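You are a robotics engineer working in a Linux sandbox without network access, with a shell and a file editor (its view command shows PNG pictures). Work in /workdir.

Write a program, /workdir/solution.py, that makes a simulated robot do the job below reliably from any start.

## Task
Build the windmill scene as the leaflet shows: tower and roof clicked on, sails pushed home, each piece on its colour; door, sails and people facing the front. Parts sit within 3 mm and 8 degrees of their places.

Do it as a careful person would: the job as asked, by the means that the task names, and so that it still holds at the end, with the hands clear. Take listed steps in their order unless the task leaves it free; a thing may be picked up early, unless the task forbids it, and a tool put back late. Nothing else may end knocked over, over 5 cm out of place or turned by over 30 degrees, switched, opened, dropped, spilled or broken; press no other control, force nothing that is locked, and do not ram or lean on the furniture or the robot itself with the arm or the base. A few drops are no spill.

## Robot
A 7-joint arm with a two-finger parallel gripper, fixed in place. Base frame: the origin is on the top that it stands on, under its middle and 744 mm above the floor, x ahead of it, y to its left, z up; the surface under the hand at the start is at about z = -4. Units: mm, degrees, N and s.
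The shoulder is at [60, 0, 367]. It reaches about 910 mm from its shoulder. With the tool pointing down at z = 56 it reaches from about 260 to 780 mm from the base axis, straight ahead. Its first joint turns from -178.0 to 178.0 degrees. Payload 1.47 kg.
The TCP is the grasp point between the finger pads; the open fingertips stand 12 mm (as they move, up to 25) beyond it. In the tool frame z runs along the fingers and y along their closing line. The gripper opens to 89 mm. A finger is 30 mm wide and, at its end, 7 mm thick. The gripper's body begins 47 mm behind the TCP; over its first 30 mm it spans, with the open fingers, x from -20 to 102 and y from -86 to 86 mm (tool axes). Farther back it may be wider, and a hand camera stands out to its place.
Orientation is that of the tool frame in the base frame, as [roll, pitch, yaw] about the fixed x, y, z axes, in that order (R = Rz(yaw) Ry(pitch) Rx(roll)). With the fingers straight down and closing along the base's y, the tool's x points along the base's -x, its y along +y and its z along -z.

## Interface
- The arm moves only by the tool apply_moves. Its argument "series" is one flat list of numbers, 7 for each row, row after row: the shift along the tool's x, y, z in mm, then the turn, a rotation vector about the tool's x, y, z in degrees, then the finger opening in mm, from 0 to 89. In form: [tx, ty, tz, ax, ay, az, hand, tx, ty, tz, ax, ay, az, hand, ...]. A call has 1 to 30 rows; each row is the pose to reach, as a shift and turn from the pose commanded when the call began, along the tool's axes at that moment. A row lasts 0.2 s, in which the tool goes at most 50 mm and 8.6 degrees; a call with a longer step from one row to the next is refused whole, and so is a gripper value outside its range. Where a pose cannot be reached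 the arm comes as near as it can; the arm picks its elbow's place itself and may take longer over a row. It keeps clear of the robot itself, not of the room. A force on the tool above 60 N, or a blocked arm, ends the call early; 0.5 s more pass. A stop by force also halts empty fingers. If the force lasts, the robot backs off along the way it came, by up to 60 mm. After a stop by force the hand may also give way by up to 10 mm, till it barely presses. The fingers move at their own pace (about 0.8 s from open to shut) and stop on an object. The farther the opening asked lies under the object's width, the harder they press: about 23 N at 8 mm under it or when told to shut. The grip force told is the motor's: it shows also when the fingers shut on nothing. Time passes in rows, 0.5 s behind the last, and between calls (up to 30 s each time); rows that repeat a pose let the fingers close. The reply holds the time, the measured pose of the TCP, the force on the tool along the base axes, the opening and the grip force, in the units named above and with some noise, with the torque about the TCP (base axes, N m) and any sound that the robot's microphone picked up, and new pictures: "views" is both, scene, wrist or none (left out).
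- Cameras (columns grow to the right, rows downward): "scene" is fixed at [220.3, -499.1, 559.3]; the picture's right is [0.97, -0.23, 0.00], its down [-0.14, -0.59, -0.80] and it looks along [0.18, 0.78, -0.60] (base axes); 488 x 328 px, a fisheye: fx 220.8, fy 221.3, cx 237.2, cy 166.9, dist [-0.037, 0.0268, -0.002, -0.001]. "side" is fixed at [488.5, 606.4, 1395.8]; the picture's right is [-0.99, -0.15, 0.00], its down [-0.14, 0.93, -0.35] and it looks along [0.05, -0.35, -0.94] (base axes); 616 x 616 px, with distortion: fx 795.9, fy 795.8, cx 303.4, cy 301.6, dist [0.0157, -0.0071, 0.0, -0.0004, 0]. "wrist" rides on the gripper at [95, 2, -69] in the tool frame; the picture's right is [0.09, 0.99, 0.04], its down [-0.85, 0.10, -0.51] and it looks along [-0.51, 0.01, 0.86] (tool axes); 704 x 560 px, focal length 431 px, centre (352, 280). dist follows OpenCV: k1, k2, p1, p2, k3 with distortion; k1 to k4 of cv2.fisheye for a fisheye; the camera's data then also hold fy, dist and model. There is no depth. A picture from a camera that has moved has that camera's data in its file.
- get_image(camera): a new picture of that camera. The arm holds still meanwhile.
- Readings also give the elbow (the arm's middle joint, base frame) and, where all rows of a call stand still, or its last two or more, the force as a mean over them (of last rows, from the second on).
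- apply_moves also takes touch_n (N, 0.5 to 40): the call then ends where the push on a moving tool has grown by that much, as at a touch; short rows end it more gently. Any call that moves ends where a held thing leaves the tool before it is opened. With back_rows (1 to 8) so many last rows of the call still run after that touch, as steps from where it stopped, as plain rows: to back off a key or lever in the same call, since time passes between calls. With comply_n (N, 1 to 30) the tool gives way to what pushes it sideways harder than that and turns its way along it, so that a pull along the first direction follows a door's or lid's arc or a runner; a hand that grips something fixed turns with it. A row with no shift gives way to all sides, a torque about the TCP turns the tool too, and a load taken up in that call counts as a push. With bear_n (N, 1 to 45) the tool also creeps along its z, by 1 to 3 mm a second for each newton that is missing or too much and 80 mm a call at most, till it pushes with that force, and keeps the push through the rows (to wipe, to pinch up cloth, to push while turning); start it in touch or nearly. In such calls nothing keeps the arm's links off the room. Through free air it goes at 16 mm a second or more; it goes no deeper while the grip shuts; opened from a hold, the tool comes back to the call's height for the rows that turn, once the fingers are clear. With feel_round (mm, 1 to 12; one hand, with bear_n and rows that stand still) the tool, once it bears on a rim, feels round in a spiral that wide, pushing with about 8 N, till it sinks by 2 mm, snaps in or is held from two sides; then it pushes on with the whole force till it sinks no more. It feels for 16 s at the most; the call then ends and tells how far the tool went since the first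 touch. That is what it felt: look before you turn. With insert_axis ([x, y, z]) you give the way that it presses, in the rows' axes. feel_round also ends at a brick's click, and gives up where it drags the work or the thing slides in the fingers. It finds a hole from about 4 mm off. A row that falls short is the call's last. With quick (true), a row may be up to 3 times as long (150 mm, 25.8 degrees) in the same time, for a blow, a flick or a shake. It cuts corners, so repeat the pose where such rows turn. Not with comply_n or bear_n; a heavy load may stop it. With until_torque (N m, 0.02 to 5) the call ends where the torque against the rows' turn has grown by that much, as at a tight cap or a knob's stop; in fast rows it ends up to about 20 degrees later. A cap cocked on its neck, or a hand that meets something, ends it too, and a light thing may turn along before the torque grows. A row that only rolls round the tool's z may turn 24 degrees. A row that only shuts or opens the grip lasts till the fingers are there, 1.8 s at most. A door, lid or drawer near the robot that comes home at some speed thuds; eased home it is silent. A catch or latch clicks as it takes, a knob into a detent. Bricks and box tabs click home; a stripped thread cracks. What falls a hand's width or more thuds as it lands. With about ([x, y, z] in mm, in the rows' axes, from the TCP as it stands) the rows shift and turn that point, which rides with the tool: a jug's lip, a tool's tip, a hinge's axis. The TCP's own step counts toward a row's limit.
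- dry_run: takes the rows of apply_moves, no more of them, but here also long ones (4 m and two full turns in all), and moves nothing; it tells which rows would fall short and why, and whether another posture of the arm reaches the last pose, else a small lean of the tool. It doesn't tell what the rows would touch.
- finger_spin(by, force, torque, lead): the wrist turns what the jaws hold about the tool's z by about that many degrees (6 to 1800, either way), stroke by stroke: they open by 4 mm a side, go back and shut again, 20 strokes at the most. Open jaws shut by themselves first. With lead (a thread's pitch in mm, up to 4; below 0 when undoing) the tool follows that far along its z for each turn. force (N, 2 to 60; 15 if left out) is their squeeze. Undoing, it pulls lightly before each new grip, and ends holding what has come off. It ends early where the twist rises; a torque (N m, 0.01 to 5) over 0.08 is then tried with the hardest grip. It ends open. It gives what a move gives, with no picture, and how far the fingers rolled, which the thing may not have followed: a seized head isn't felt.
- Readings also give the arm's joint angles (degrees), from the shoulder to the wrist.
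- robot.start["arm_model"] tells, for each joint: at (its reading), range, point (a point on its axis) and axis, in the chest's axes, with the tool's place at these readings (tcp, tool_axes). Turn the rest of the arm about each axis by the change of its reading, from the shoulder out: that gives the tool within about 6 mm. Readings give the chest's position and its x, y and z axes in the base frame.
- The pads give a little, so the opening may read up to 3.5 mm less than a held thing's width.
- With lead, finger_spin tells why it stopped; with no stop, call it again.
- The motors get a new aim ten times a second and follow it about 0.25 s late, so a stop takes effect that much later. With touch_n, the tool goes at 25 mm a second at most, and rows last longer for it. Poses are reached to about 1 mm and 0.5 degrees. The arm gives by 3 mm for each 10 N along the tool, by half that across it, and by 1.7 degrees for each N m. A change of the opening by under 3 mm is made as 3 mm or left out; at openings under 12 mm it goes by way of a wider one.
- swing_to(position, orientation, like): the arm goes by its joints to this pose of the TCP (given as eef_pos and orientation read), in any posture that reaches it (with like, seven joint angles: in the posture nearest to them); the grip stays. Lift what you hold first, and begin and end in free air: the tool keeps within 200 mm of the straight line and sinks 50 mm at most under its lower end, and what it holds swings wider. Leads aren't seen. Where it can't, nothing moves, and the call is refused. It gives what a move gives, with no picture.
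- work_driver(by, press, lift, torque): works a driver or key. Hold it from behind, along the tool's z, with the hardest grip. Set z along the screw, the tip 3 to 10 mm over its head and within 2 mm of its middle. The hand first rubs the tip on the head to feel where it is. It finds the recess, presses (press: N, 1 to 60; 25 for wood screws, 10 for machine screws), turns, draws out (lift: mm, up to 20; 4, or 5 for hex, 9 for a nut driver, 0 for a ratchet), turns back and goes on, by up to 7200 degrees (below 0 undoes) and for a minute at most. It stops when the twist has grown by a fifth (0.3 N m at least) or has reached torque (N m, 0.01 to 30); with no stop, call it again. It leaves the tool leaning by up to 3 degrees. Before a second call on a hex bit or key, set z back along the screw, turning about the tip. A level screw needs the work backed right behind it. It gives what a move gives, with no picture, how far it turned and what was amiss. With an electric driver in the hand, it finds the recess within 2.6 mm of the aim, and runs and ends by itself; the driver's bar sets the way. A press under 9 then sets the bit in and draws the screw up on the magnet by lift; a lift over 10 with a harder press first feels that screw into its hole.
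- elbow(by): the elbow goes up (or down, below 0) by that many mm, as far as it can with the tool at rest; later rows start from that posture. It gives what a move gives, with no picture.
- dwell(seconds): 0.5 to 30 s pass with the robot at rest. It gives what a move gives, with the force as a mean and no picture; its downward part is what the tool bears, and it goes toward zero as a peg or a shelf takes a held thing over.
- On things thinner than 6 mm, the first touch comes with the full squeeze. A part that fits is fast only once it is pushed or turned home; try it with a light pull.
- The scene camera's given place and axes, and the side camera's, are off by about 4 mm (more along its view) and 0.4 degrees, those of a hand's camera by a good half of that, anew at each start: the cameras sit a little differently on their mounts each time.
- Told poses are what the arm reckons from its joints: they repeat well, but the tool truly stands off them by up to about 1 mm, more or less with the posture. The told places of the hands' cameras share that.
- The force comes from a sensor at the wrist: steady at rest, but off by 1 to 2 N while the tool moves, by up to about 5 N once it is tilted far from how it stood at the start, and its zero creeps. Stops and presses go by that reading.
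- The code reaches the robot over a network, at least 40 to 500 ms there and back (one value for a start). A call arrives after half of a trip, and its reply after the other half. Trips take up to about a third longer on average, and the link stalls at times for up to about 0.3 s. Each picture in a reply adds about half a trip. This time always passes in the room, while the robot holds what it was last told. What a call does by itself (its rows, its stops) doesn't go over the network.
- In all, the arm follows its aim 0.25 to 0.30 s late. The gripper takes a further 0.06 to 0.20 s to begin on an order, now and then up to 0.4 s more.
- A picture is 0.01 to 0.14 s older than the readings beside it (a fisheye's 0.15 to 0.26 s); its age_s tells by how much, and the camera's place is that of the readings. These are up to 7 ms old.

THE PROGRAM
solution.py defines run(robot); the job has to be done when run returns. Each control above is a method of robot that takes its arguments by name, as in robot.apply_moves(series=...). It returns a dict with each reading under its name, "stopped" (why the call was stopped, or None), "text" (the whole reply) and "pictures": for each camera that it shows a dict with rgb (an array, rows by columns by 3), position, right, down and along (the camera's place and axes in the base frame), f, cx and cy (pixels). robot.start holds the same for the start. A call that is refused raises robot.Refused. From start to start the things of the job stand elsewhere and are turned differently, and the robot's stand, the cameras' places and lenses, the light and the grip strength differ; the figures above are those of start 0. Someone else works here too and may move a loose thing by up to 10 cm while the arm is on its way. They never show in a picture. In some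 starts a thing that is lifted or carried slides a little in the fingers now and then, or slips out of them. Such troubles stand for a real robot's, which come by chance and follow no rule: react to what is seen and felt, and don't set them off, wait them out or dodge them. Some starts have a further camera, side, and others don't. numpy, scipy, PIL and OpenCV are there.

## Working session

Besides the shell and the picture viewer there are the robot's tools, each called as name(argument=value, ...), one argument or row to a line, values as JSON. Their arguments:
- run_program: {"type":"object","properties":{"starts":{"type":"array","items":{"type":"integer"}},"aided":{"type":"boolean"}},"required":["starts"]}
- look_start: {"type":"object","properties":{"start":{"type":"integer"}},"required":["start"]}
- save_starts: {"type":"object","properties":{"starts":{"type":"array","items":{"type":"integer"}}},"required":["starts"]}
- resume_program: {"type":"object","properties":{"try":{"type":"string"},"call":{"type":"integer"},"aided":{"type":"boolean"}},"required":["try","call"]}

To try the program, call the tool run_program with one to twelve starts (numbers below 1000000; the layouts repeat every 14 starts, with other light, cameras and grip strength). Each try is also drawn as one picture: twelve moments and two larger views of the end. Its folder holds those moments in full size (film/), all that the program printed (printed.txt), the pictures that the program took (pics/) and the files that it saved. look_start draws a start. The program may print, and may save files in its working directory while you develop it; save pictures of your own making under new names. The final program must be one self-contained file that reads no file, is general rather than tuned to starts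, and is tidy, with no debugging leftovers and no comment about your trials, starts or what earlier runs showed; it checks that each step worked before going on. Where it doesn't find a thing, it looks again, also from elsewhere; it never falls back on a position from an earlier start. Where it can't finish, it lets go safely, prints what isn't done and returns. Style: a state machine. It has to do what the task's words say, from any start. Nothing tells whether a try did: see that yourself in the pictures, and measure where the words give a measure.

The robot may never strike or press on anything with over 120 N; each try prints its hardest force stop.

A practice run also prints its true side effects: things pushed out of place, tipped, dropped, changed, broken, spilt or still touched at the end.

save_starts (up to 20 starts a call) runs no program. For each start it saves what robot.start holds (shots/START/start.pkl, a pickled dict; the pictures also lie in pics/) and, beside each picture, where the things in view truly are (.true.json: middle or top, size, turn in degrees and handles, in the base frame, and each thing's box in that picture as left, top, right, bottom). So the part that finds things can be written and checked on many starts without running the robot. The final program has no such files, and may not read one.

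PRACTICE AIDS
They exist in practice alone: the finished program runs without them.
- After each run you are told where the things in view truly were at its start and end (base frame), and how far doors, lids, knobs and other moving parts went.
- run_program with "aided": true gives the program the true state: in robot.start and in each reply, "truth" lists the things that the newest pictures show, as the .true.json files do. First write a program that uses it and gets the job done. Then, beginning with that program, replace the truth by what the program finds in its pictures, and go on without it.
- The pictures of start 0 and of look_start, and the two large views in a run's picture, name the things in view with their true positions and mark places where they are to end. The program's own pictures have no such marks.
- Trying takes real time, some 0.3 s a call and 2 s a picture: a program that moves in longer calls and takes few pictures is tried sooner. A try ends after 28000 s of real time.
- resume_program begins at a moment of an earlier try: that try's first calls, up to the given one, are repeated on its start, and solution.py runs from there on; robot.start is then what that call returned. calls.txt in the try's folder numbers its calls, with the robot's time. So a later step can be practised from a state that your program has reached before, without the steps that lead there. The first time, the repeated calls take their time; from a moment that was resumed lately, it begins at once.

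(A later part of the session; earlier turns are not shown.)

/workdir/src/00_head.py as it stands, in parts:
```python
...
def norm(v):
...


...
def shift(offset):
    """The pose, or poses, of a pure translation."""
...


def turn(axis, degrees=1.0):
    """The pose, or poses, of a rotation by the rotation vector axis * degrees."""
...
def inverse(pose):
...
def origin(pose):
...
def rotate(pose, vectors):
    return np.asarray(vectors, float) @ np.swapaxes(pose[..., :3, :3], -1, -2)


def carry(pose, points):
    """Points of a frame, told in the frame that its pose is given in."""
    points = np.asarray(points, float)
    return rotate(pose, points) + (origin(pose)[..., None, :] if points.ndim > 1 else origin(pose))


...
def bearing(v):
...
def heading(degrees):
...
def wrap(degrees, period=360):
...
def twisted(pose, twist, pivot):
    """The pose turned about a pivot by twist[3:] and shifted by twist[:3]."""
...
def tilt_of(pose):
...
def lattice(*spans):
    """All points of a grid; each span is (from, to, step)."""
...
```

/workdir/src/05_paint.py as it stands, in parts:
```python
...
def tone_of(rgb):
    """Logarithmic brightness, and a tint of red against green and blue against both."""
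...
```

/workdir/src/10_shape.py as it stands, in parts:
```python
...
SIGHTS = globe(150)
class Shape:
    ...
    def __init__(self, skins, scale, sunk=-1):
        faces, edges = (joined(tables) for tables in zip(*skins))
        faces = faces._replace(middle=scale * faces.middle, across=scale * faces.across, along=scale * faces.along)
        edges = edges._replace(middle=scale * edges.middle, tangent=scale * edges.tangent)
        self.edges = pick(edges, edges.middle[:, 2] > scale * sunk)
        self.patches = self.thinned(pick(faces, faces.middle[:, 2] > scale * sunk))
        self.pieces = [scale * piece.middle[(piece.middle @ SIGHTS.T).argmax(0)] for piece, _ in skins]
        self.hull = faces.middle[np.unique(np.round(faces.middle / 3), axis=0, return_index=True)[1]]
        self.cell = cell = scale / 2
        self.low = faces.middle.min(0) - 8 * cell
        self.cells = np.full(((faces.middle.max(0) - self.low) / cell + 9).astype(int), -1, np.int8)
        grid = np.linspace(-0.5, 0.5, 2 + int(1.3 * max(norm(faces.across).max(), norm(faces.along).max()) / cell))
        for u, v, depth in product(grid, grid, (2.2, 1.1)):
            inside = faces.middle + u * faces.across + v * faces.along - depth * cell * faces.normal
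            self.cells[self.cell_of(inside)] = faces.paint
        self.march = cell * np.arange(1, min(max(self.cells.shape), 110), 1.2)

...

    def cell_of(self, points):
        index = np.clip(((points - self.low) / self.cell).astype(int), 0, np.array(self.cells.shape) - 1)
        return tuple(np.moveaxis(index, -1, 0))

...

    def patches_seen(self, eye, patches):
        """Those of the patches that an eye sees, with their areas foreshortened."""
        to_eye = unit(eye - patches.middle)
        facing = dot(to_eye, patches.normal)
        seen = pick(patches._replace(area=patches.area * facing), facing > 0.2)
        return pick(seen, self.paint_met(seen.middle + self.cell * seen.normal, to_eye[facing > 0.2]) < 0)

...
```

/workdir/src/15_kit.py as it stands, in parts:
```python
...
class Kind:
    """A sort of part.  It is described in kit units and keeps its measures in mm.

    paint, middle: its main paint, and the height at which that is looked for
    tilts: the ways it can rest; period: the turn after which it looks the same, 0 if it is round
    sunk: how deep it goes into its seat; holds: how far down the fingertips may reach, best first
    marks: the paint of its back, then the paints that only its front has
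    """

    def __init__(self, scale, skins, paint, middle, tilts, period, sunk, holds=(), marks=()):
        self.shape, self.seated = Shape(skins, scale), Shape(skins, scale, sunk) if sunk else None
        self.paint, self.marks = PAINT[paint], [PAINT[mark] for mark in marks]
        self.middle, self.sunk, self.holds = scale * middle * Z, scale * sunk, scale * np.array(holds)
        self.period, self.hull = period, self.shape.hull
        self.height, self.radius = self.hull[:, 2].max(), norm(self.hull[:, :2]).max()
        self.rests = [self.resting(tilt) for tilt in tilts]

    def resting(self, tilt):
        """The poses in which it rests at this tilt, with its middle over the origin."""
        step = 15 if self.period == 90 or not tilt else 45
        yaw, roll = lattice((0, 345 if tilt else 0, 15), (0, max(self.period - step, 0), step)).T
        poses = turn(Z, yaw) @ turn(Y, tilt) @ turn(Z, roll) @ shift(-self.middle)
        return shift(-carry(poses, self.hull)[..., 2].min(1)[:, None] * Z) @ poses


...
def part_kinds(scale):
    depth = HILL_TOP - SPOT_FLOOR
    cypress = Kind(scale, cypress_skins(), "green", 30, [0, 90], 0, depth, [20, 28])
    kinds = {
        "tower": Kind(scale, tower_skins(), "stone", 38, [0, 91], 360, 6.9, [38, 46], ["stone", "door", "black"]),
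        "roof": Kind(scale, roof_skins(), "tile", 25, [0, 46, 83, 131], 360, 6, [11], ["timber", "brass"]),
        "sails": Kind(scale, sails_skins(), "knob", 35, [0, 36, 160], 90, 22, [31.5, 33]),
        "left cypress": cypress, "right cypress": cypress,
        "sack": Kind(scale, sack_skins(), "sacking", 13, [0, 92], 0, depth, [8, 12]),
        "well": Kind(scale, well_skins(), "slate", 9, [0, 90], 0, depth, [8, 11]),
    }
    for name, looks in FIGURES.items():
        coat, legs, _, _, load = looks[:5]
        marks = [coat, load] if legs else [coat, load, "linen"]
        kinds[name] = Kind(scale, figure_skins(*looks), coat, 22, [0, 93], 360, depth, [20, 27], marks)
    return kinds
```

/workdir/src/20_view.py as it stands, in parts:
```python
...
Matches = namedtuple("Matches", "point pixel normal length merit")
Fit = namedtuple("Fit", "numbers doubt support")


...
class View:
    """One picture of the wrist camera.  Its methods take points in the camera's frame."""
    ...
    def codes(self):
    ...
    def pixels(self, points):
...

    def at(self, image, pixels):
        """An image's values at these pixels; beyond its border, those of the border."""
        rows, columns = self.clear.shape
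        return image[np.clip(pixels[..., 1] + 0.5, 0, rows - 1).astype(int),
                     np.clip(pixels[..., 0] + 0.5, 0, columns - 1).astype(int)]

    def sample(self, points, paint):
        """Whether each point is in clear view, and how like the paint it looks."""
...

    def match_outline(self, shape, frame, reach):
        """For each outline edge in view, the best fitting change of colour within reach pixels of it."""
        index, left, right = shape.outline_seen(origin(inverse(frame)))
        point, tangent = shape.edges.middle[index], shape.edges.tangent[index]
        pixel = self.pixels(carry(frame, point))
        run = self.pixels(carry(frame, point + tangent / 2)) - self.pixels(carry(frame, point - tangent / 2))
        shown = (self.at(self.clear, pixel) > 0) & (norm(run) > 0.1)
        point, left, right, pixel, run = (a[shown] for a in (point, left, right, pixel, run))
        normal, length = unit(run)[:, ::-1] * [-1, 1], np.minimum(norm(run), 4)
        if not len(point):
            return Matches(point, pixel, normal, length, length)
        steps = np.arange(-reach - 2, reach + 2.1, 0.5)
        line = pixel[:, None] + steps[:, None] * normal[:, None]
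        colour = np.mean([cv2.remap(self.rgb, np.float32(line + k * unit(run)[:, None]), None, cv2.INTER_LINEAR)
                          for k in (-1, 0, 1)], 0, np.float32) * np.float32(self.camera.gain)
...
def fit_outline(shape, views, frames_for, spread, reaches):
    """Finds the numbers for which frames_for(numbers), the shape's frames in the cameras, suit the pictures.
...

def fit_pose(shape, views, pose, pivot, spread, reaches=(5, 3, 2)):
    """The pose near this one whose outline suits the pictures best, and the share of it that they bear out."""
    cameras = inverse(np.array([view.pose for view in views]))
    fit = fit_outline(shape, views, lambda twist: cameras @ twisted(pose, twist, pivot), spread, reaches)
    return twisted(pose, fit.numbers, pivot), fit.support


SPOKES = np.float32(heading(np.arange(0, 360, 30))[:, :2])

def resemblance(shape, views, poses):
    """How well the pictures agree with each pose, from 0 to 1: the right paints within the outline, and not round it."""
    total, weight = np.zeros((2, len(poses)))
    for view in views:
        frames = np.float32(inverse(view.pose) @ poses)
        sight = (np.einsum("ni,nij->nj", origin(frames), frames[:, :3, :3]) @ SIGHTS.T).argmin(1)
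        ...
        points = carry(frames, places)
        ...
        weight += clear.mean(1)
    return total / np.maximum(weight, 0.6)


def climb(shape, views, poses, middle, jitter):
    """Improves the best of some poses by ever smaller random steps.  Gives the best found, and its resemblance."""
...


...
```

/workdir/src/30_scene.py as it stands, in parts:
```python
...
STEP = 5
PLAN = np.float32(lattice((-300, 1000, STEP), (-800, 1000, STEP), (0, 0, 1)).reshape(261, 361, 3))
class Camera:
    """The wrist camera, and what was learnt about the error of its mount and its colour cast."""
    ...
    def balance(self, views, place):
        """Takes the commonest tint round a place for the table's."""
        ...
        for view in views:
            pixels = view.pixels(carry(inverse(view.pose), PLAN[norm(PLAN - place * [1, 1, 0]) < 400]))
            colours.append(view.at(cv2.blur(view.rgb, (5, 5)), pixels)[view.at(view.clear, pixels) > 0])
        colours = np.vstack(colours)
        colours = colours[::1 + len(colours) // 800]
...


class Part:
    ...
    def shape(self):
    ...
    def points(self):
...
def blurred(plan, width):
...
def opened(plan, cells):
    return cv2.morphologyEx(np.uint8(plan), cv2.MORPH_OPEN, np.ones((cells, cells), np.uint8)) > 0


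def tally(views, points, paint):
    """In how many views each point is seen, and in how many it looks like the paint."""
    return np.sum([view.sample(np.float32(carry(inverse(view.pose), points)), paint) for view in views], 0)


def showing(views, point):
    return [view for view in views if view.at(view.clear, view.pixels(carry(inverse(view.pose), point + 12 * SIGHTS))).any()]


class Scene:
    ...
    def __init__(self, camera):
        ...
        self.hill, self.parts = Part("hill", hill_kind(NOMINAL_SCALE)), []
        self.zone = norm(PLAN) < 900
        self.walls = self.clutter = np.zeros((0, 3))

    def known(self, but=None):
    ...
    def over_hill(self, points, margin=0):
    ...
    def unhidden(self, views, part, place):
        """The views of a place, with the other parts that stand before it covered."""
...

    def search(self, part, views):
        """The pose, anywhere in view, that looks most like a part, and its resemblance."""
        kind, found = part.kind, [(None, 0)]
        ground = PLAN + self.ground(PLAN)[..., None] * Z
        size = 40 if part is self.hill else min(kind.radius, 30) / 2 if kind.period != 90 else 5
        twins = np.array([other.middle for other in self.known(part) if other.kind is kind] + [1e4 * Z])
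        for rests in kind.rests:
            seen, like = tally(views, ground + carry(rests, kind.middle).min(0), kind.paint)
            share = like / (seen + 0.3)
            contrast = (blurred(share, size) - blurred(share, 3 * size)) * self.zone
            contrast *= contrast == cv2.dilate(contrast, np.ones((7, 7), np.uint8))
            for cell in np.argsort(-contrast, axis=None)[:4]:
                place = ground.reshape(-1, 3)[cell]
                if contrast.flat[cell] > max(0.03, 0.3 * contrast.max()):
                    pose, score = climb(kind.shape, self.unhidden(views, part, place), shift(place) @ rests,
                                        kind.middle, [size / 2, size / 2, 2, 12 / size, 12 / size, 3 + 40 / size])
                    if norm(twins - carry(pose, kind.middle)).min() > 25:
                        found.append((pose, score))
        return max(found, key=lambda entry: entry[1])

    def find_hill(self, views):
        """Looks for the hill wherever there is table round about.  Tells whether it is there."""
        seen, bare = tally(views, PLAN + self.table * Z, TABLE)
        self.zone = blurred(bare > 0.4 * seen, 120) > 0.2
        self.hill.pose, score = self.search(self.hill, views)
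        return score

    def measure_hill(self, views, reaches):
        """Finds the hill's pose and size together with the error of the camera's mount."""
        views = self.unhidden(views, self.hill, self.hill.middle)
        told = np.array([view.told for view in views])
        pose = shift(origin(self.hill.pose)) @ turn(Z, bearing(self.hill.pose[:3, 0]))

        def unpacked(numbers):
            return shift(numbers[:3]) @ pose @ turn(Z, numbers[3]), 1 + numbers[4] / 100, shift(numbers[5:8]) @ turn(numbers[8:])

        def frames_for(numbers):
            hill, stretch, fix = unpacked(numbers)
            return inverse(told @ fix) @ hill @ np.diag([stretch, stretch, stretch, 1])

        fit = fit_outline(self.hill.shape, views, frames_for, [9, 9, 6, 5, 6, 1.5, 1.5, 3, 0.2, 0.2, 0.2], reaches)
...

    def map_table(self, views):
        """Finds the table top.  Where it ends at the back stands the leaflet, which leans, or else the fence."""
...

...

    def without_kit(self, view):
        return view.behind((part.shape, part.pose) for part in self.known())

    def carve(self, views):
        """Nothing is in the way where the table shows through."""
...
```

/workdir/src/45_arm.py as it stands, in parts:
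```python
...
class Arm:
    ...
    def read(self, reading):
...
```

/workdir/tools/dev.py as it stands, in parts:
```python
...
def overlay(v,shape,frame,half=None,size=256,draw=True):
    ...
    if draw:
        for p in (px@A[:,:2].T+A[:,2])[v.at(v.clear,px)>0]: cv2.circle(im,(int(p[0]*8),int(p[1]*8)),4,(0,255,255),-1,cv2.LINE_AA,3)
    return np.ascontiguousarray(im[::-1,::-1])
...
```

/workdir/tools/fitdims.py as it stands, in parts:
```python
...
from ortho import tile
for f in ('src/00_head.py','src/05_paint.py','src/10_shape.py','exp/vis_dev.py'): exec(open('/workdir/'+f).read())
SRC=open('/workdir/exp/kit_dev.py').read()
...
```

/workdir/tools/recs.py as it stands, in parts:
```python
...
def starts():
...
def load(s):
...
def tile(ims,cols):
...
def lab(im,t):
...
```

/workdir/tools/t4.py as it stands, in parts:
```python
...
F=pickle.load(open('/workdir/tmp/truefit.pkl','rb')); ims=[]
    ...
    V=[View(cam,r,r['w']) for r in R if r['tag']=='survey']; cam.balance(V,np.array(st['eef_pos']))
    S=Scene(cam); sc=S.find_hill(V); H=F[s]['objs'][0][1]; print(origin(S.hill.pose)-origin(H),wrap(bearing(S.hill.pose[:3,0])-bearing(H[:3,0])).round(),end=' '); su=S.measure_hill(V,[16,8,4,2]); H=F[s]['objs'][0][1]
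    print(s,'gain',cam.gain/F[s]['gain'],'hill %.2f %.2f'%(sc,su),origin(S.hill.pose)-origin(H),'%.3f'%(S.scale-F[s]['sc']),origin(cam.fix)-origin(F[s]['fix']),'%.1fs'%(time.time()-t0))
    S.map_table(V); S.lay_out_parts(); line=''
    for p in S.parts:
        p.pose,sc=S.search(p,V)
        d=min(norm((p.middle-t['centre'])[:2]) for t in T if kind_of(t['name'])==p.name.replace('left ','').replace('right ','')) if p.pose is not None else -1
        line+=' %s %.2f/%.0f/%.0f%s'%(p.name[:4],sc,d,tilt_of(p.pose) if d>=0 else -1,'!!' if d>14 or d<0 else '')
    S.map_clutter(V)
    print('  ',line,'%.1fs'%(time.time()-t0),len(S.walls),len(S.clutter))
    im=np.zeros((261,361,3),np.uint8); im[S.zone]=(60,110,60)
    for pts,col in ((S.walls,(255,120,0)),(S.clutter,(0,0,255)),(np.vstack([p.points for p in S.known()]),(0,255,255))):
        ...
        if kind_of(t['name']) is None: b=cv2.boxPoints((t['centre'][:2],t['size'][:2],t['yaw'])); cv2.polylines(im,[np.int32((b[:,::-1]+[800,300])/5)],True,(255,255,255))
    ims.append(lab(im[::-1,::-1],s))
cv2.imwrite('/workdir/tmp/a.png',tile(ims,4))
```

```bash
cd /workdir; python - <<'EOF'
s=open('src/30_scene.py').read()
a=s.index('    def search(self'); b=s.index('    def measure_hill')
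s=s[:a]+'''    def search(self, part, views):
        """The pose, anywhere in view, that looks most like a part, and how well the pictures bear it out."""
        kind, guesses = part.kind, []
        ground = PLAN + self.ground(PLAN)[..., None] * Z
        size = 5 if kind.period == 90 else kind.radius / 2
        twins = np.array([other.middle for other in self.known(part) if other.kind is kind] + [1e4 * Z])
        for rests in kind.rests:
            share = plan_of(views, ground + carry(rests, kind.middle).min(0), kind.paint)
            contrast = (blurred(share, size) - blurred(share, 3 * size)) * self.zone
            contrast *= contrast == cv2.dilate(contrast, np.ones((7, 7), np.uint8))
            for cell in np.argsort(-contrast, axis=None)[:5]:
                place = ground.reshape(-1, 3)[cell]
                if contrast.flat[cell] > max(0.03, 0.3 * contrast.max()):
                    near = self.unhidden(views, part, place)
                    pose, score = climb(kind.shape, near, shift(place) @ rests, kind.middle, [size / 2, size / 2, 2, 2, 2, 8])
                    if score > 0.25 and norm(twins - carry(pose, kind.middle)).min() > 25:
                        guesses.append((score, near, pose))
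        guesses.sort(key=lambda guess: -guess[0])
        sightings = [self.fit_loose(kind, near, pose) for _, near, pose in guesses[:4]]
        return max(sightings, key=lambda sighting: sighting.quality, default=Sighting(None, 0))

    def fit_loose(self, kind, views, pose):
        """Sharpens the pose of a loose part.  One that nearly stands is expected to stand; sails rest anyhow."""
        spread = [5, 5, 3, 4, 4, 6]
        if tilt_of(pose) < 15 and kind.period != 90:
            middle = carry(pose, kind.middle)
            pose = shift([*middle[:2], self.ground(middle)]) @ turn(Z, bearing(pose[:3, 0]))
            spread = [5, 5, 0.5, 0.2, 0.2, 4]
        return sight(kind.shape, views, pose, carry(pose, kind.middle), spread)

    def find_hill(self, views):
        """Tries the pattern of the hill's coloured spots at every place and turn; gives the best pose."""
        top = PLAN + (self.table + (HILL_TOP + SPOT_FLOOR) / 2 * self.scale) * Z
        plaster = blurred(plan_of(views, top, PAINT["plaster"]), 20)
        places, turns = PLAN[blurred(plaster, 30) >= 0.5 * plaster.max()], turn(Z, np.arange(0, 360, 4))
        scores = 0
        for at, paint in SPOTS.values():
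            spots = np.sqrt(blurred(plan_of(views, top, PAINT[paint]), 7) * plaster)
            scores += spots[cell_at(places + np.float32(rotate(turns, self.scale * np.r_[at, 0]))[:, None])]
        best_turn, best_place = np.unravel_index(scores.argmax(), scores.shape)
        return shift(places[best_place] + self.table * Z) @ turns[best_turn]

'''+s[b:]
s=s.replace('''def showing(views''','''def plan_of(views, points, paint):
    """How like the paint each point looks, on average over the views."""
    seen, like = tally(views, points, paint)
    return like / (seen + 0.3)


def cell_at(points):
    cells = np.clip((points[..., :2] - PLAN[0, 0, :2]) / STEP + 0.5, 0, np.subtract(PLAN.shape[:2], 1))
    return tuple(np.moveaxis(cells.astype(np.int16), -1, 0))


def showing(views''')
s=s.replace("return np.sum([view.sample(np.float32(carry(inverse(view.pose), points)), paint) for view in views], 0)","return sum(np.array(view.sample(np.float32(carry(inverse(view.pose), points)), paint)) for view in views)")
s=s.replace("self.zone = norm(PLAN) < 900","self.zone = None")
open('src/30_scene.py','w').write(s)
s=open('src/20_view.py').read()
a=s.index('def fit_pose'); b=s.index('SPOKES =')
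s=s[:a]+s[b:]
s=s.replace('''def climb(''','''def sight(shape, views, pose, pivot, spread, reaches=(5, 3, 2)):
    """The pose near this one that suits the pictures best, and how well they bear out its outline and paints."""
    if not views:
        return Sighting(pose, 0)
    cameras = inverse(np.array([view.pose for view in views]))
    fit = fit_outline(shape, views, lambda twist: cameras @ twisted(pose, twist, pivot), spread, reaches)
    pose = twisted(pose, fit.numbers, pivot)
    return Sighting(pose, np.sqrt(fit.support * resemblance(shape, views, pose[None])[0]))


def climb(''')
s=s.replace('Fit = namedtuple("Fit", "numbers doubt support")','Fit = namedtuple("Fit", "numbers doubt support")\nSighting = namedtuple("Sighting", "pose quality")').replace("np.maximum(weight, 0.6)","np.maximum(weight, 0.7)")
open('src/20_view.py','w').write(s)
s=open('tools/t4.py').read()
s=s.replace("sc=S.find_hill(V);","S.hill.pose=S.find_hill(V); sc=0;").replace("'gain',cam.gain/F[s]['gain'],","").replace("line+=' %s %.2f/%.0f/%.0f%s'%(p.name[:4],sc,d,tilt_of(p.pose) if d>=0 else -1,'!!' if d>14 or d<0 else '')","line+=' %s%.0f/%.0f%s'%(p.name[:2],100*sc,d,'!!' if d>18 or d<0 else '')")
open('tools/t4.py','w').write(s)
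EOF
cd tools; python t4.py
```

```text
[-2.65  1.46  3.36] 0.0 14 hill 0.00 0.75 [-1.98  0.23  4.08] -0.006 [-1.1  -0.6  -2.59] 2.3s
    to78/6 ro82/3 sa61/5 le73/2 ri71/2 dr45/1 sh70/4 sa65/2 we64/2 wa75/3 la70/4 mi63/2 11.8s 4023 2374
[-5.52  4.4   4.68] -1.0 15 hill 0.00 0.70 [-0.68 -0.5   2.8 ] -0.004 [-0.94 -1.74 -0.71] 2.1s
    to73/4 ro73/2 sa21/691!! le72/1 ri67/0 dr19/762!! sh60/1 sa58/2 we48/775!! wa54/0 la33/317!! mi53/3 10.9s 4482 4558
[-4.55 -2.62  5.76] -1.0 16 hill 0.00 0.76 [ 1.65 -0.34 -1.86] 0.005 [-1.97  0.08  1.66] 2.0s
    to71/3 ro67/3 sa65/3 le75/2 ri73/2 dr46/2 sh58/1 sa62/2 we30/405!! wa50/2 la71/1 mi66/1 9.2s 4141 2278
[ 1.71 -2.52  8.59] -1.0 17 hill 0.00 0.74 [-1.19 -0.36  3.88] -0.005 [ 0.24  0.4  -2.62] 1.9s
    to80/2 ro75/3 sa61/15 le77/1 ri73/2 dr59/2 sh67/2 sa65/2 we62/2 wa64/2 la54/1 mi55/1 10.6s 4233 2940
[-4.03  0.65  9.97] 2.0 18 hill 0.00 0.69 [-0.48 -0.05  3.45] 0.000 [ 0.69  0.44 -2.33] 2.2s
    to47/3 ro73/1 sa58/1 le68/1 ri56/1 dr51/2 sh63/2 sa57/1 we41/896!! wa52/2 la68/2 mi57/1 12.4s 3842 3137
[-1.23 -5.55  4.53] -1.0 19 hill 0.00 0.77 [-0.41 -0.21  2.21] -0.002 [ 0.13  0.9  -1.37] 2.0s
    to67/1 ro76/2 sa65/1 le74/0 ri68/1 dr57/1 sh70/3 sa66/1 we57/1 wa62/2 la78/2 mi58/1 10.5s 4292 2552
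[ 0.69 -2.64  3.09] -1.0 20 hill 0.00 0.71 [ 0.12  0.07 -1.41] 0.000 [-0.47 -0.88  1.8 ] 2.1s
    to70/2 ro63/1 sa55/1 le74/1 ri73/1 dr53/2 sh62/2 sa31/11 we65/1 wa62/1 la65/2 mi63/2 12.0s 4180 2113
[ 2.83 -1.26  7.22] 2.0 21 hill 0.00 0.73 [ 0.05 -0.64  4.79] -0.002 [-0.89  0.25 -3.55] 2.2s
    to52/4 ro77/1 sa56/2 le77/1 ri75/1 dr64/2 sh66/2 sa66/1 we71/1 wa61/1 la72/1 mi65/3 11.2s 4233 3537
[ 2.24 -2.1   5.54] -0.0 22 hill 0.00 0.75 [ 0.16 -0.15  0.38] 0.000 [ 0.7  -0.02 -0.39] 2.3s
    to60/1 ro81/0 sa47/12 le81/1 ri78/1 dr59/2 sh68/1 sa66/1 we69/1 wa64/2 la66/2 mi58/2 11.2s 3971 2627
[-1.71 -2.24  8.54] 1.0 23 hill 0.00 0.75 [-0.02 -0.08  2.11] 0.001 [-0.54 -0.46 -1.32] 2.3s
    to73/3 ro78/1 sa62/0 le81/1 ri76/1 dr66/1 sh69/2 sa59/1 we64/0 wa62/2 la67/2 mi65/2 12.0s 3882 2955
[-2.16 -4.49  7.11] -2.0 24 hill 0.00 0.71 [-0.12  0.02  1.25] 0.002 [-1.04 -1.14 -1.38] 2.1s
    to55/3 ro76/1 sa62/1 le77/0 ri70/1 dr59/2 sh60/2 sa60/1 we63/0 wa63/1 la70/2 mi65/2 11.0s 3869 3951
[ 1.56 -0.3   0.94] 1.0 25 hill 0.00 0.71 [-0.24  0.23  1.06] -0.000 [-0.22  0.19 -1.16] 2.0s
    to52/1 ro70/1 sa44/19!! le82/1 ri76/1 dr61/1 sh64/2 sa65/0 we67/0 wa63/2 la66/2 mi47/2 11.7s 4458 16259
[ 1.04 -1.64  8.63] -1.0 26 hill 0.00 0.81 [-0.15  0.07  0.31] 0.001 [ 0.09  1.42 -0.27] 1.9s
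    to77/2 ro72/1 sa60/2 le67/1 ri70/1 dr64/1 sh67/2 sa69/1 we31/506!! wa67/2 la70/2 mi50/1 10.7s 3819 1925
[-0.69 -1.77  6.74] -1.0 27 hill 0.00 0.76 [-0.08 -0.31  3.07] -0.001 [ 0.58  1.03 -2.5 ] 2.0s
    to75/2 ro83/1 sa70/2 le73/0 ri73/1 dr64/1 sh68/1 sa65/0 we41/618!! wa53/2 la73/2 mi56/2 10.3s 4107 3165
[-3.4  -1.83  6.02] -1.0 30 hill 0.00 0.74 [-0.3  -0.24  0.54] -0.002 [ 0.25 -0.58 -0.17] 2.5s
    to62/1 ro75/2 sa63/2 le72/0 ri62/1 dr61/3 sh68/2 sa66/1 we69/1 wa48/2 la72/3 mi63/2 11.7s 3989 3261
[-4.4  -2.98  8.39] -1.0 31 hill 0.00 0.74 [-0.18 -0.37  3.55] -0.000 [-0.6   2.06 -3.11] 2.4s
    to76/3 ro77/0 sa63/14 le74/1 ri71/0 dr65/3 sh68/2 sa65/1 we70/0 wa61/1 la71/2 mi61/2 11.6s 4117 2901
```

```bash
cd /workdir; cat > tools/t5.py <<'EOF'
from dev import *
F=pickle.load(open('/workdir/tmp/truefit.pkl','rb')); ims=[]
for s,name in [(15,'well'),(15,'drummer'),(15,'sails'),(15,'lavender seller'),(16,'well'),(18,'well'),(26,'well'),(27,'well'),(20,'sack'),(18,'tower')]:
    R=load(s); st=pickle.load(open(f'/workdir/shots/{s}/start.pkl','rb')); cam=Camera(st); cam.fix=F[s]['fix']
    V=[View(cam,r,r['w']) for r in R if r['tag']=='survey']; cam.balance(V,np.array(st['eef_pos'])); sc=F[s]['sc']
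    k=part_kinds(sc)[name]; P=[P for n,P,_ in F[s]['objs'] if n==name][0]@np.diag([1/sc]*3+[1]); vs=showing(V,carry(P,k.middle))
    print(s,name,origin(P),np.array([resemblance(k.shape,[v],P[None])[0] for v in vs]),plan_of(V,carry(P,k.middle)[None],k.paint),sight(k.shape,vs,P,origin(P),[3]*6).quality)
    row=[lab(overlay(v,k.shape,inverse(v.pose)@P,size=128,draw=False),s) for v in vs[:6]]; ims+=row+[row[0]*0]*(6-len(row))
cv2.imwrite('/workdir/tmp/a.png',tile(ims,12))
EOF
cd tools; python t5.py
```

```text
15 well [ 392.42 -144.98   -4.46] [0.43 0.74 0.7 ] [0.] 0.6582096838254756
15 drummer [ 244.41 -128.13   -4.17] [0.22 0.22 0.22 0.12 0.22] [0.] 0.5345358957509672
15 sails [855.06 176.83  -4.97] [0.45 0.62] [0.82] 0.5771924754150004
15 lavender seller [ 300.78 -137.86   -4.09] [] [0.] 0Traceback (most recent call last):
  File "/workdir/tools/t5.py", line 8, in <module>
    row=[lab(overlay(v,k.shape,inverse(v.pose)@P,size=128,draw=False),s) for v in vs[:6]]; ims+=row+[row[0]*0]*(6-len(row))
                                                                                                     ~~~^^^
IndexError: list index out of range
```

View /workdir/tmp/a.png

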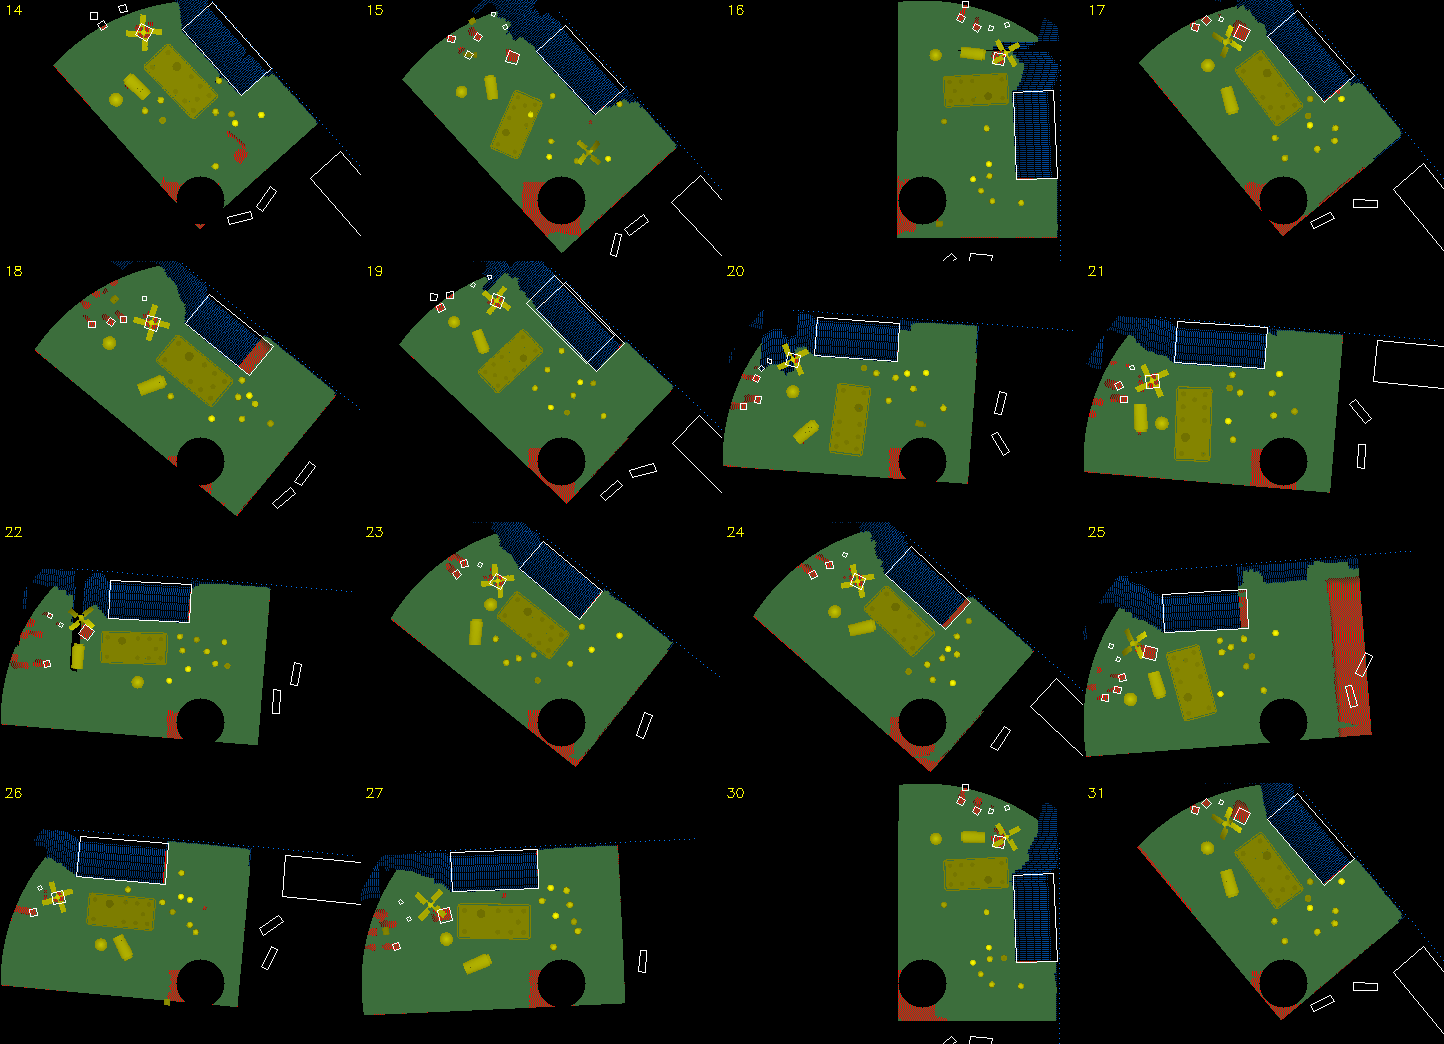

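```bash
cd /workdir; python - <<'EOF'
s=open('src/30_scene.py').read()
a=s.index('    def map_table(self'); b=s.index('    def without_kit')
s=s[:a]+'''    def table_top(self, views, grid):
        """The cells of a grid where the table shows, or the hill lies."""
        ground = grid + self.table * Z
        top = opened(tally(views, ground, TABLE)[1] > 0.5, (3, 3)) | self.over_hill(ground, 8)
        labels = cv2.connectedComponents(np.uint8(top))[1]
        return labels == np.bincount(labels[top]).argmax()

    def map_table(self, views):
        """Finds the table top.  Where it ends at the back stands the leaflet, which leans, or else the fence."""
        top = opened(self.table_top(views, PLAN), (9, 9)) & (norm(PLAN) < 900)
        middle, sides, angle = cv2.minAreaRect(PLAN[top, :2])
        back = heading(angle + 90 * (sides[0] > sides[1]))
        frame = turn(Z, bearing(back * np.sign(back[:2] @ middle)))
        hidden = opened(~self.table_top(views, carry(frame, PLAN)), (27, 19)) & (PLAN[..., 0] > 250)
        ends = PLAN[hidden.argmax(0), np.arange(PLAN.shape[1])]
        ends = ends[ends[:, 0] > 300]
        edge = np.percentile(ends[:, 0], 90)
        slope = (ends[:, None] + np.arange(0, 310, 10)[:, None] * (Z + X / np.sqrt(3))).reshape(-1, 3)
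        fence = lattice((edge + 15, edge + 15, 1), (-700, 700, 25), (0, 800, 25))
        self.walls = carry(frame, np.vstack([slope[slope[:, 0] < edge][::2], fence])) + self.table * Z
        depth, lane, _ = np.moveaxis(carry(inverse(frame), PLAN), -1, 0)
        self.zone = (depth > depth[top].min()) & (depth < edge) & (lane > ends[0, 1]) & (abs(norm(PLAN) - 575) < 450)
        self.open = self.zone & (depth < np.interp(lane, ends[:, 1], ends[:, 0]))

    def map_clutter(self, views):
        """Takes whatever else hides the table for something in the way."""
        seen, bare = tally([self.without_kit(view) for view in views], PLAN + self.table * Z, TABLE)
        feet = PLAN[opened(self.open & (seen > 0) & (bare < 0.1), (3, 3))][::2]
        self.clutter = (feet[:, None] + (self.table + np.arange(5, 51, 9))[:, None] * Z).reshape(-1, 3)
        self.carve(views)

'''+s[b:]
s=s.replace("np.ones((cells, cells), np.uint8)) > 0","np.ones(cells, np.uint8)) > 0").replace("self.zone = None","self.zone = self.open = None")
s=s.replace("share = plan_of(views, ground + carry(rests, kind.middle).min(0), kind.paint)","share = sum(plan_of(views, ground + carry(rests, kind.middle).min(0), paint) for paint in kind.paints)")
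open('src/30_scene.py','w').write(s)
s=open('src/15_kit.py').read()
s=s.replace("skins, paint, middle, tilts","skins, paints, middle, tilts").replace("self.paint, self.marks = PAINT[paint], [PAINT[mark] for mark in marks]","self.paints, self.marks = ([PAINT[name] for name in names] for names in (paints, marks))").replace("paint, middle: its main paint, and the height at which that is looked for","paints, middle: its main paints, and the height at which they are looked for")
for p in ("plaster","green","stone","tile","knob","sacking"): s=s.replace('_skins(), "%s",'%p,'_skins(), ["%s"],'%p)
s=s.replace('_skins(), "slate",','_skins(), ["slate", "water"],').replace("(*looks), coat,","(*looks), [coat],")
open('src/15_kit.py','w').write(s)
s=open('tools/t4.py').read()
s=s.replace("print(origin(S.hill.pose)-origin(H),wrap(bearing(S.hill.pose[:3,0])-bearing(H[:3,0])).round(),end=' ');","").replace("    print(s,'hill","    0 and print(s,'hill").replace("print('  ',line","print(s,line").replace("im[S.zone]=(60,110,60)","im[S.zone]=(40,70,40); im[S.open]=(60,110,60)").replace("ims.append(lab(im[::-1,::-1],s))","ims.append(lab(im[::-1,::-1],s))")
open('tools/t4.py','w').write(s)
EOF
cd tools; python t4.py
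```

```text
14  to78/6 ro82/3 sa61/5 le73/2 ri71/2 dr45/1 sh70/4 sa33/473!! we64/2 wa75/3 la70/4 mi63/2 11.6s 3831 2200
15  to73/4 ro73/2 sa54/1 le72/1 ri67/0 dr26/1 sh60/1 sa59/2 we66/1 wa54/0 la33/317!! mi53/3 10.7s 4397 4420
16  to71/3 ro67/3 sa65/3 le75/2 ri73/2 dr46/2 sh58/1 sa62/2 we64/3 wa50/2 la71/1 mi66/1 10.4s 4182 1777
17  to80/2 ro75/3 sa61/15 le77/1 ri73/2 dr59/2 sh67/2 sa65/2 we62/2 wa64/2 la54/1 mi55/1 10.4s 4053 2077
18  to47/3 ro73/1 sa58/1 le68/1 ri56/1 dr51/2 sh63/2 sa57/1 we57/1 wa52/2 la68/2 mi57/1 12.3s 4051 2425
19  to67/1 ro76/2 sa65/1 le74/0 ri68/1 dr57/1 sh70/3 sa66/1 we57/1 wa62/2 la78/2 mi58/1 12.3s 4149 2265
20  to70/2 ro63/1 sa55/1 le74/1 ri73/1 dr53/2 sh62/2 sa30/436!! we65/1 wa62/1 la65/2 mi63/2 13.0s 4403 2403
21  to52/4 ro77/1 sa56/2 le77/1 ri75/1 dr64/2 sh66/2 sa66/1 we70/1 wa61/1 la72/1 mi65/3 11.9s 4188 3187
22  to78/3 ro81/0 sa53/13 le81/1 ri78/1 dr59/2 sh68/1 sa66/1 we68/1 wa64/2 la66/2 mi58/2 12.7s 4268 2656
23  to73/3 ro78/1 sa62/0 le81/1 ri76/1 dr66/1 sh69/2 sa59/1 we63/0 wa62/2 la67/2 mi65/2 13.0s 3819 2827
24  to55/3 ro76/1 sa62/1 le77/0 ri70/1 dr59/2 sh60/2 sa60/1 we63/0 wa63/1 la70/2 mi65/2 11.7s 4002 3065
25  to52/1 ro70/1 sa44/19!! le82/1 ri76/1 dr61/1 sh64/2 sa65/0 we65/0 wa63/2 la66/2 mi47/2 12.7s 4664 1320
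26  to77/2 ro72/1 sa60/2 le67/1 ri70/1 dr64/1 sh67/2 sa69/1 we47/1 wa67/2 la70/2 mi50/1 11.4s 3864 1663
27  to75/2 ro83/1 sa70/2 le73/0 ri73/1 dr64/1 sh68/1 sa65/0 we61/1 wa53/2 la73/2 mi56/2 10.5s 4195 3204
30  to62/1 ro75/2 sa63/2 le72/0 ri62/1 dr61/3 sh68/2 sa66/1 we69/1 wa48/2 la72/3 mi63/2 12.2s 3945 3194
31  to76/3 ro77/0 sa63/14 le74/1 ri71/0 dr65/3 sh68/2 sa65/1 we70/0 wa61/1 la71/2 mi61/2 12.2s 3912 1842
```

```bash
cd /workdir; python - <<'EOF'
s=open('src/30_scene.py').read()
a=s.index('    def search(self'); b=s.index('    def fit_loose')
s=s[:a]+'''    def blobs(self, part, views, height, size):
        """The places on the ground above which a patch of the part's main paints shows, clearest first."""
        ground = PLAN + self.ground(PLAN)[..., None] * Z
        share = np.zeros(PLAN.shape[:2])
        share[self.zone] = sum(plan_of(views, ground[self.zone] + height * Z, paint) for paint in part.kind.paints)
        share[self.over_hill(PLAN, 12)] *= 0.3
        for other in self.known(part)[1:]:
            share[cell_at(other.points[other.points[:, 2] < 70])] = 0
        contrast = blurred(share, size) - blurred(share, 3 * size)
        peaks = (contrast == cv2.dilate(contrast, np.ones((7, 7)))) & (contrast > max(0.015, 0.15 * contrast.max()))
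        return ground[peaks][np.argsort(-contrast[peaks])[:5]]

    def search(self, part, views):
        """The best sighting of a part anywhere in view."""
        kind, guesses = part.kind, []
        size = 5 if kind.period == 90 else kind.radius / 2
        for rests in kind.rests:
            for place in self.blobs(part, views, carry(rests, kind.middle)[:, 2].min(), size):
                near = self.unhidden(views, part, place)
                pose, score = climb(kind.shape, near, shift(place) @ rests, kind.middle, [size / 2, size / 2, 2, 2, 2, 8])
                if score > 0.25 and all(norm(other.middle - carry(pose, kind.middle)) > 22 for other in self.known(part)[1:]):
                    guesses.append((score, near, pose))
        guesses.sort(key=lambda guess: -guess[0])
        sightings = [self.fit_loose(kind, near, pose) for _, near, pose in guesses[:4]]
        return max(sightings, key=lambda sighting: sighting.quality, default=Sighting(None, 0))

'''+s[b:]
s=s.replace("view.sample(np.float32(carry(inverse(view.pose), points)), paint)","view.sample(carry(np.float32(inverse(view.pose)), np.float32(points)), paint)")
open('src/30_scene.py','w').write(s)
s=open('src/00_head.py').read()
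s=s.replace("return np.asarray(vectors, float) @ np.swapaxes","return vectors @ np.swapaxes").replace('''    points = np.asarray(points, float)
    return rotate(pose, points) + (origin(pose)[..., None, :] if points.ndim > 1 else origin(pose))''','''    return rotate(pose, points) + (origin(pose)[..., None, :] if np.ndim(points) > 1 else origin(pose))''')
open('src/00_head.py','w').write(s)
EOF
cd tools; python -m cProfile -s tottime t4.py 14 20 | head -24 | cut -c1-150
```

```text
14  to78/6 ro82/3 sa61/5 le73/2 ri71/2 dr45/1 sh70/4 sa28/203!! we64/2 wa75/3 la70/4 mi63/2 11.5s 3831 2200
20  to70/2 ro63/1 sa55/1 le74/1 ri73/1 dr53/2 sh62/2 sa30/436!! we65/1 wa62/1 la65/2 mi63/2 11.3s 4403 2403
         4698439 function calls (4683646 primitive calls) in 24.015 seconds

   Ordered by: internal time

   ncalls  tottime  percall  cumtime  percall filename:lineno(function)
    45260    3.161    0.000    3.161    0.000 20_view.py:34(pixels)
     5852    2.861    0.000    5.061    0.001 10_shape.py:120(paint_met)
    36318    1.863    0.000    2.544    0.000 20_view.py:53(at)
    87351    1.714    0.000    1.740    0.000 _methods.py:98(_clip)
   105921    1.206    0.000    1.206    0.000 {method 'reduce' of 'numpy.ufunc' objects}
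    10324    1.205    0.000    2.933    0.000 10_shape.py:116(cell_of)
     1803    0.858    0.000    9.501    0.005 20_view.py:128(resemblance)
    41897    0.708    0.000    0.775    0.000 00_head.py:60(rotate)
       48    0.632    0.013    1.729    0.036 10_shape.py:87(__init__)
       86    0.631    0.007    0.631    0.007 {imdecode}
    41879    0.622    0.000    1.423    0.000 00_head.py:64(carry)
    15272    0.587    0.000    5.322    0.000 20_view.py:59(sample)
     1276    0.529    0.000    4.892    0.004 20_view.py:65(match_outline)
   130611    0.511    0.000    0.511    0.000 {method 'astype' of 'numpy.ndarray' objects}
    15964    0.416    0.000    0.416    0.000 {method 'argmax' of 'numpy.ndarray' objects}
    63492    0.307    0.000    0.307    0.000 10_shape.py:9(<genexpr>)
     1284    0.249    0.000    0.348    0.000 05_paint.py:29(colour_code)
```

```bash
cd /workdir; python - <<'EOF'
s=open('src/20_view.py').read()
a=s.index('    def at(self'); b=s.index('    def match_outline')
s=s[:a]+'''    def index(self, points):
        """The numbers of the pixels that show these points; beyond the border, those of the border."""
        zoom = self.focal / np.maximum(points[..., 2], 1)
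        column, row = (np.clip(points[..., i] * zoom + float(self.centre[i] + 0.5), 0, count - 1).astype(np.int32)
                       for i, count in enumerate(self.clear.shape[::-1]))
        return row * self.clear.shape[1] + column

    def shows(self, points):
        return self.clear.take(self.index(points)) > 0

    def sample(self, points, paint):
        """Whether each point is in clear view, and how like the paint it looks."""
        index = self.index(points)
        clear = self.clear.take(index)
        return clear, clear * LIKENESS[paint, self.codes.take(index)]

'''+s[b:]
s=s.replace("shown = (self.at(self.clear, pixel) > 0) & (norm(run) > 0.1)","shown = self.shows(carry(frame, point)) & (norm(run) > 0.1)")
open('src/20_view.py','w').write(s)
s=open('src/30_scene.py').read()
s=s.replace('''            pixels = view.pixels(carry(inverse(view.pose), PLAN[norm(PLAN - place * [1, 1, 0]) < 400]))
            colours.append(view.at(cv2.blur(view.rgb, (5, 5)), pixels)[view.at(view.clear, pixels) > 0])
''','''            points = carry(inverse(view.pose), PLAN[norm(PLAN - place * [1, 1, 0]) < 400])
            colours.append(cv2.blur(view.rgb, (5, 5)).reshape(-1, 3)[view.index(points[view.shows(points)])])
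''').replace("view.at(view.clear, view.pixels(carry(inverse(view.pose), point + 12 * SIGHTS))).any()","view.shows(carry(inverse(view.pose), point + 12 * SIGHTS)).any()")
open('src/30_scene.py','w').write(s)
s=open('src/10_shape.py').read()
a=s.index('    def cell_of'); b=s.index('    def patches_seen')
s=s[:a]+'''    def cell_of(self, coordinates):
        index = [((values - low) / self.cell).astype(int) for values, low in zip(coordinates, self.low)]
        return np.ravel_multi_index(index, self.cells.shape, mode="clip")

    def paint_met(self, starts, directions):
        """The first paint that each ray meets, or -1."""
        met = self.cells.take(self.cell_of(a[:, None] + np.outer(b, self.march) for a, b in zip(starts.T, directions.T)))
        return met[np.arange(len(met)), (met >= 0).argmax(1)]

'''+s[b:]
s=s.replace("self.cells[self.cell_of(inside)] = faces.paint","self.cells.flat[self.cell_of(inside.T)] = faces.paint")
open('src/10_shape.py','w').write(s)
s=open('tools/dev.py').read()
s=s.replace("[v.at(v.clear,px)>0]","[v.shows(carry(frame,shape.edges.middle[idx]))]")
open('tools/dev.py','w').write(s)
s=open('tools/t4.py').read()
s=s.replace("        p.pose,sc=S.search(p,V)\n","        p.pose,sc=S.search(p,V)\n        if p.name=='sack' and sc<.4: print(S.blobs(p,V,22,7).round(),[t['centre'] for t in T if 'sack' in t['name']],[tone_of(v.rgb.reshape(-1,3)[v.index(carry(inverse(v.pose),np.array(t['centre'])))]*cam.gain) for t in T if 'sack' in t['name'] for v in showing(V,np.array(t['centre']))],TONES[PAINT['sacking']])\n")
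open('tools/t4.py','w').write(s)
EOF
cd tools; python t4.py 14 20 | cut -c1-400
```

```text
[[ 820.   30.    1.]
 [ 665.  -95.    1.]
 [ 880.  500.    1.]
 [ 635. -140.    1.]
 [ 790.   10.    1.]] [[432.0, -157.0, 21.0]] [array([ 3.67, -0.35, -0.23], dtype=float32), array([ 3.65, -0.34, -0.22], dtype=float32), array([ 3.72, -0.35, -0.21], dtype=float32), array([ 4.14,  0.13, -0.79], dtype=float32), array([ 4.52,  0.13, -0.79], dtype=float32), array([ 4.62,  0.12, -0.66], dtype=float32)] [ 4.3   0.07 -0.56]
14  to78/6 ro82/3 sa61/5 le73/2 ri71/2 dr45/1 sh70/4 sa28/203!! we64/2 wa75/3 la70/4 mi63/2 6.9s 3831 2200
[[535. 290.  -5.]
 [550. 475.  -5.]
 [530. 240.  -5.]
 [525. 195.  -5.]
 [420. 860.  -5.]] [[190.0, 20.0, 20.0]] [array([ 4.28,  0.2 , -1.07], dtype=float32), array([ 4.73,  0.19, -1.02], dtype=float32), array([ 4.52,  0.18, -1.  ], dtype=float32), array([ 4.42,  0.18, -1.03], dtype=float32), array([ 4.44,  0.17, -0.99], dtype=float32), array([ 3.75,  0.23, -1.16], dtype=float32)] [ 4.3   0.07 -0.56]
20  to70/2 ro63/1 sa55/1 le74/1 ri73/1 dr53/2 sh62/2 sa30/436!! we65/1 wa62/1 la65/2 mi63/2 6.9s 4403 2403
```

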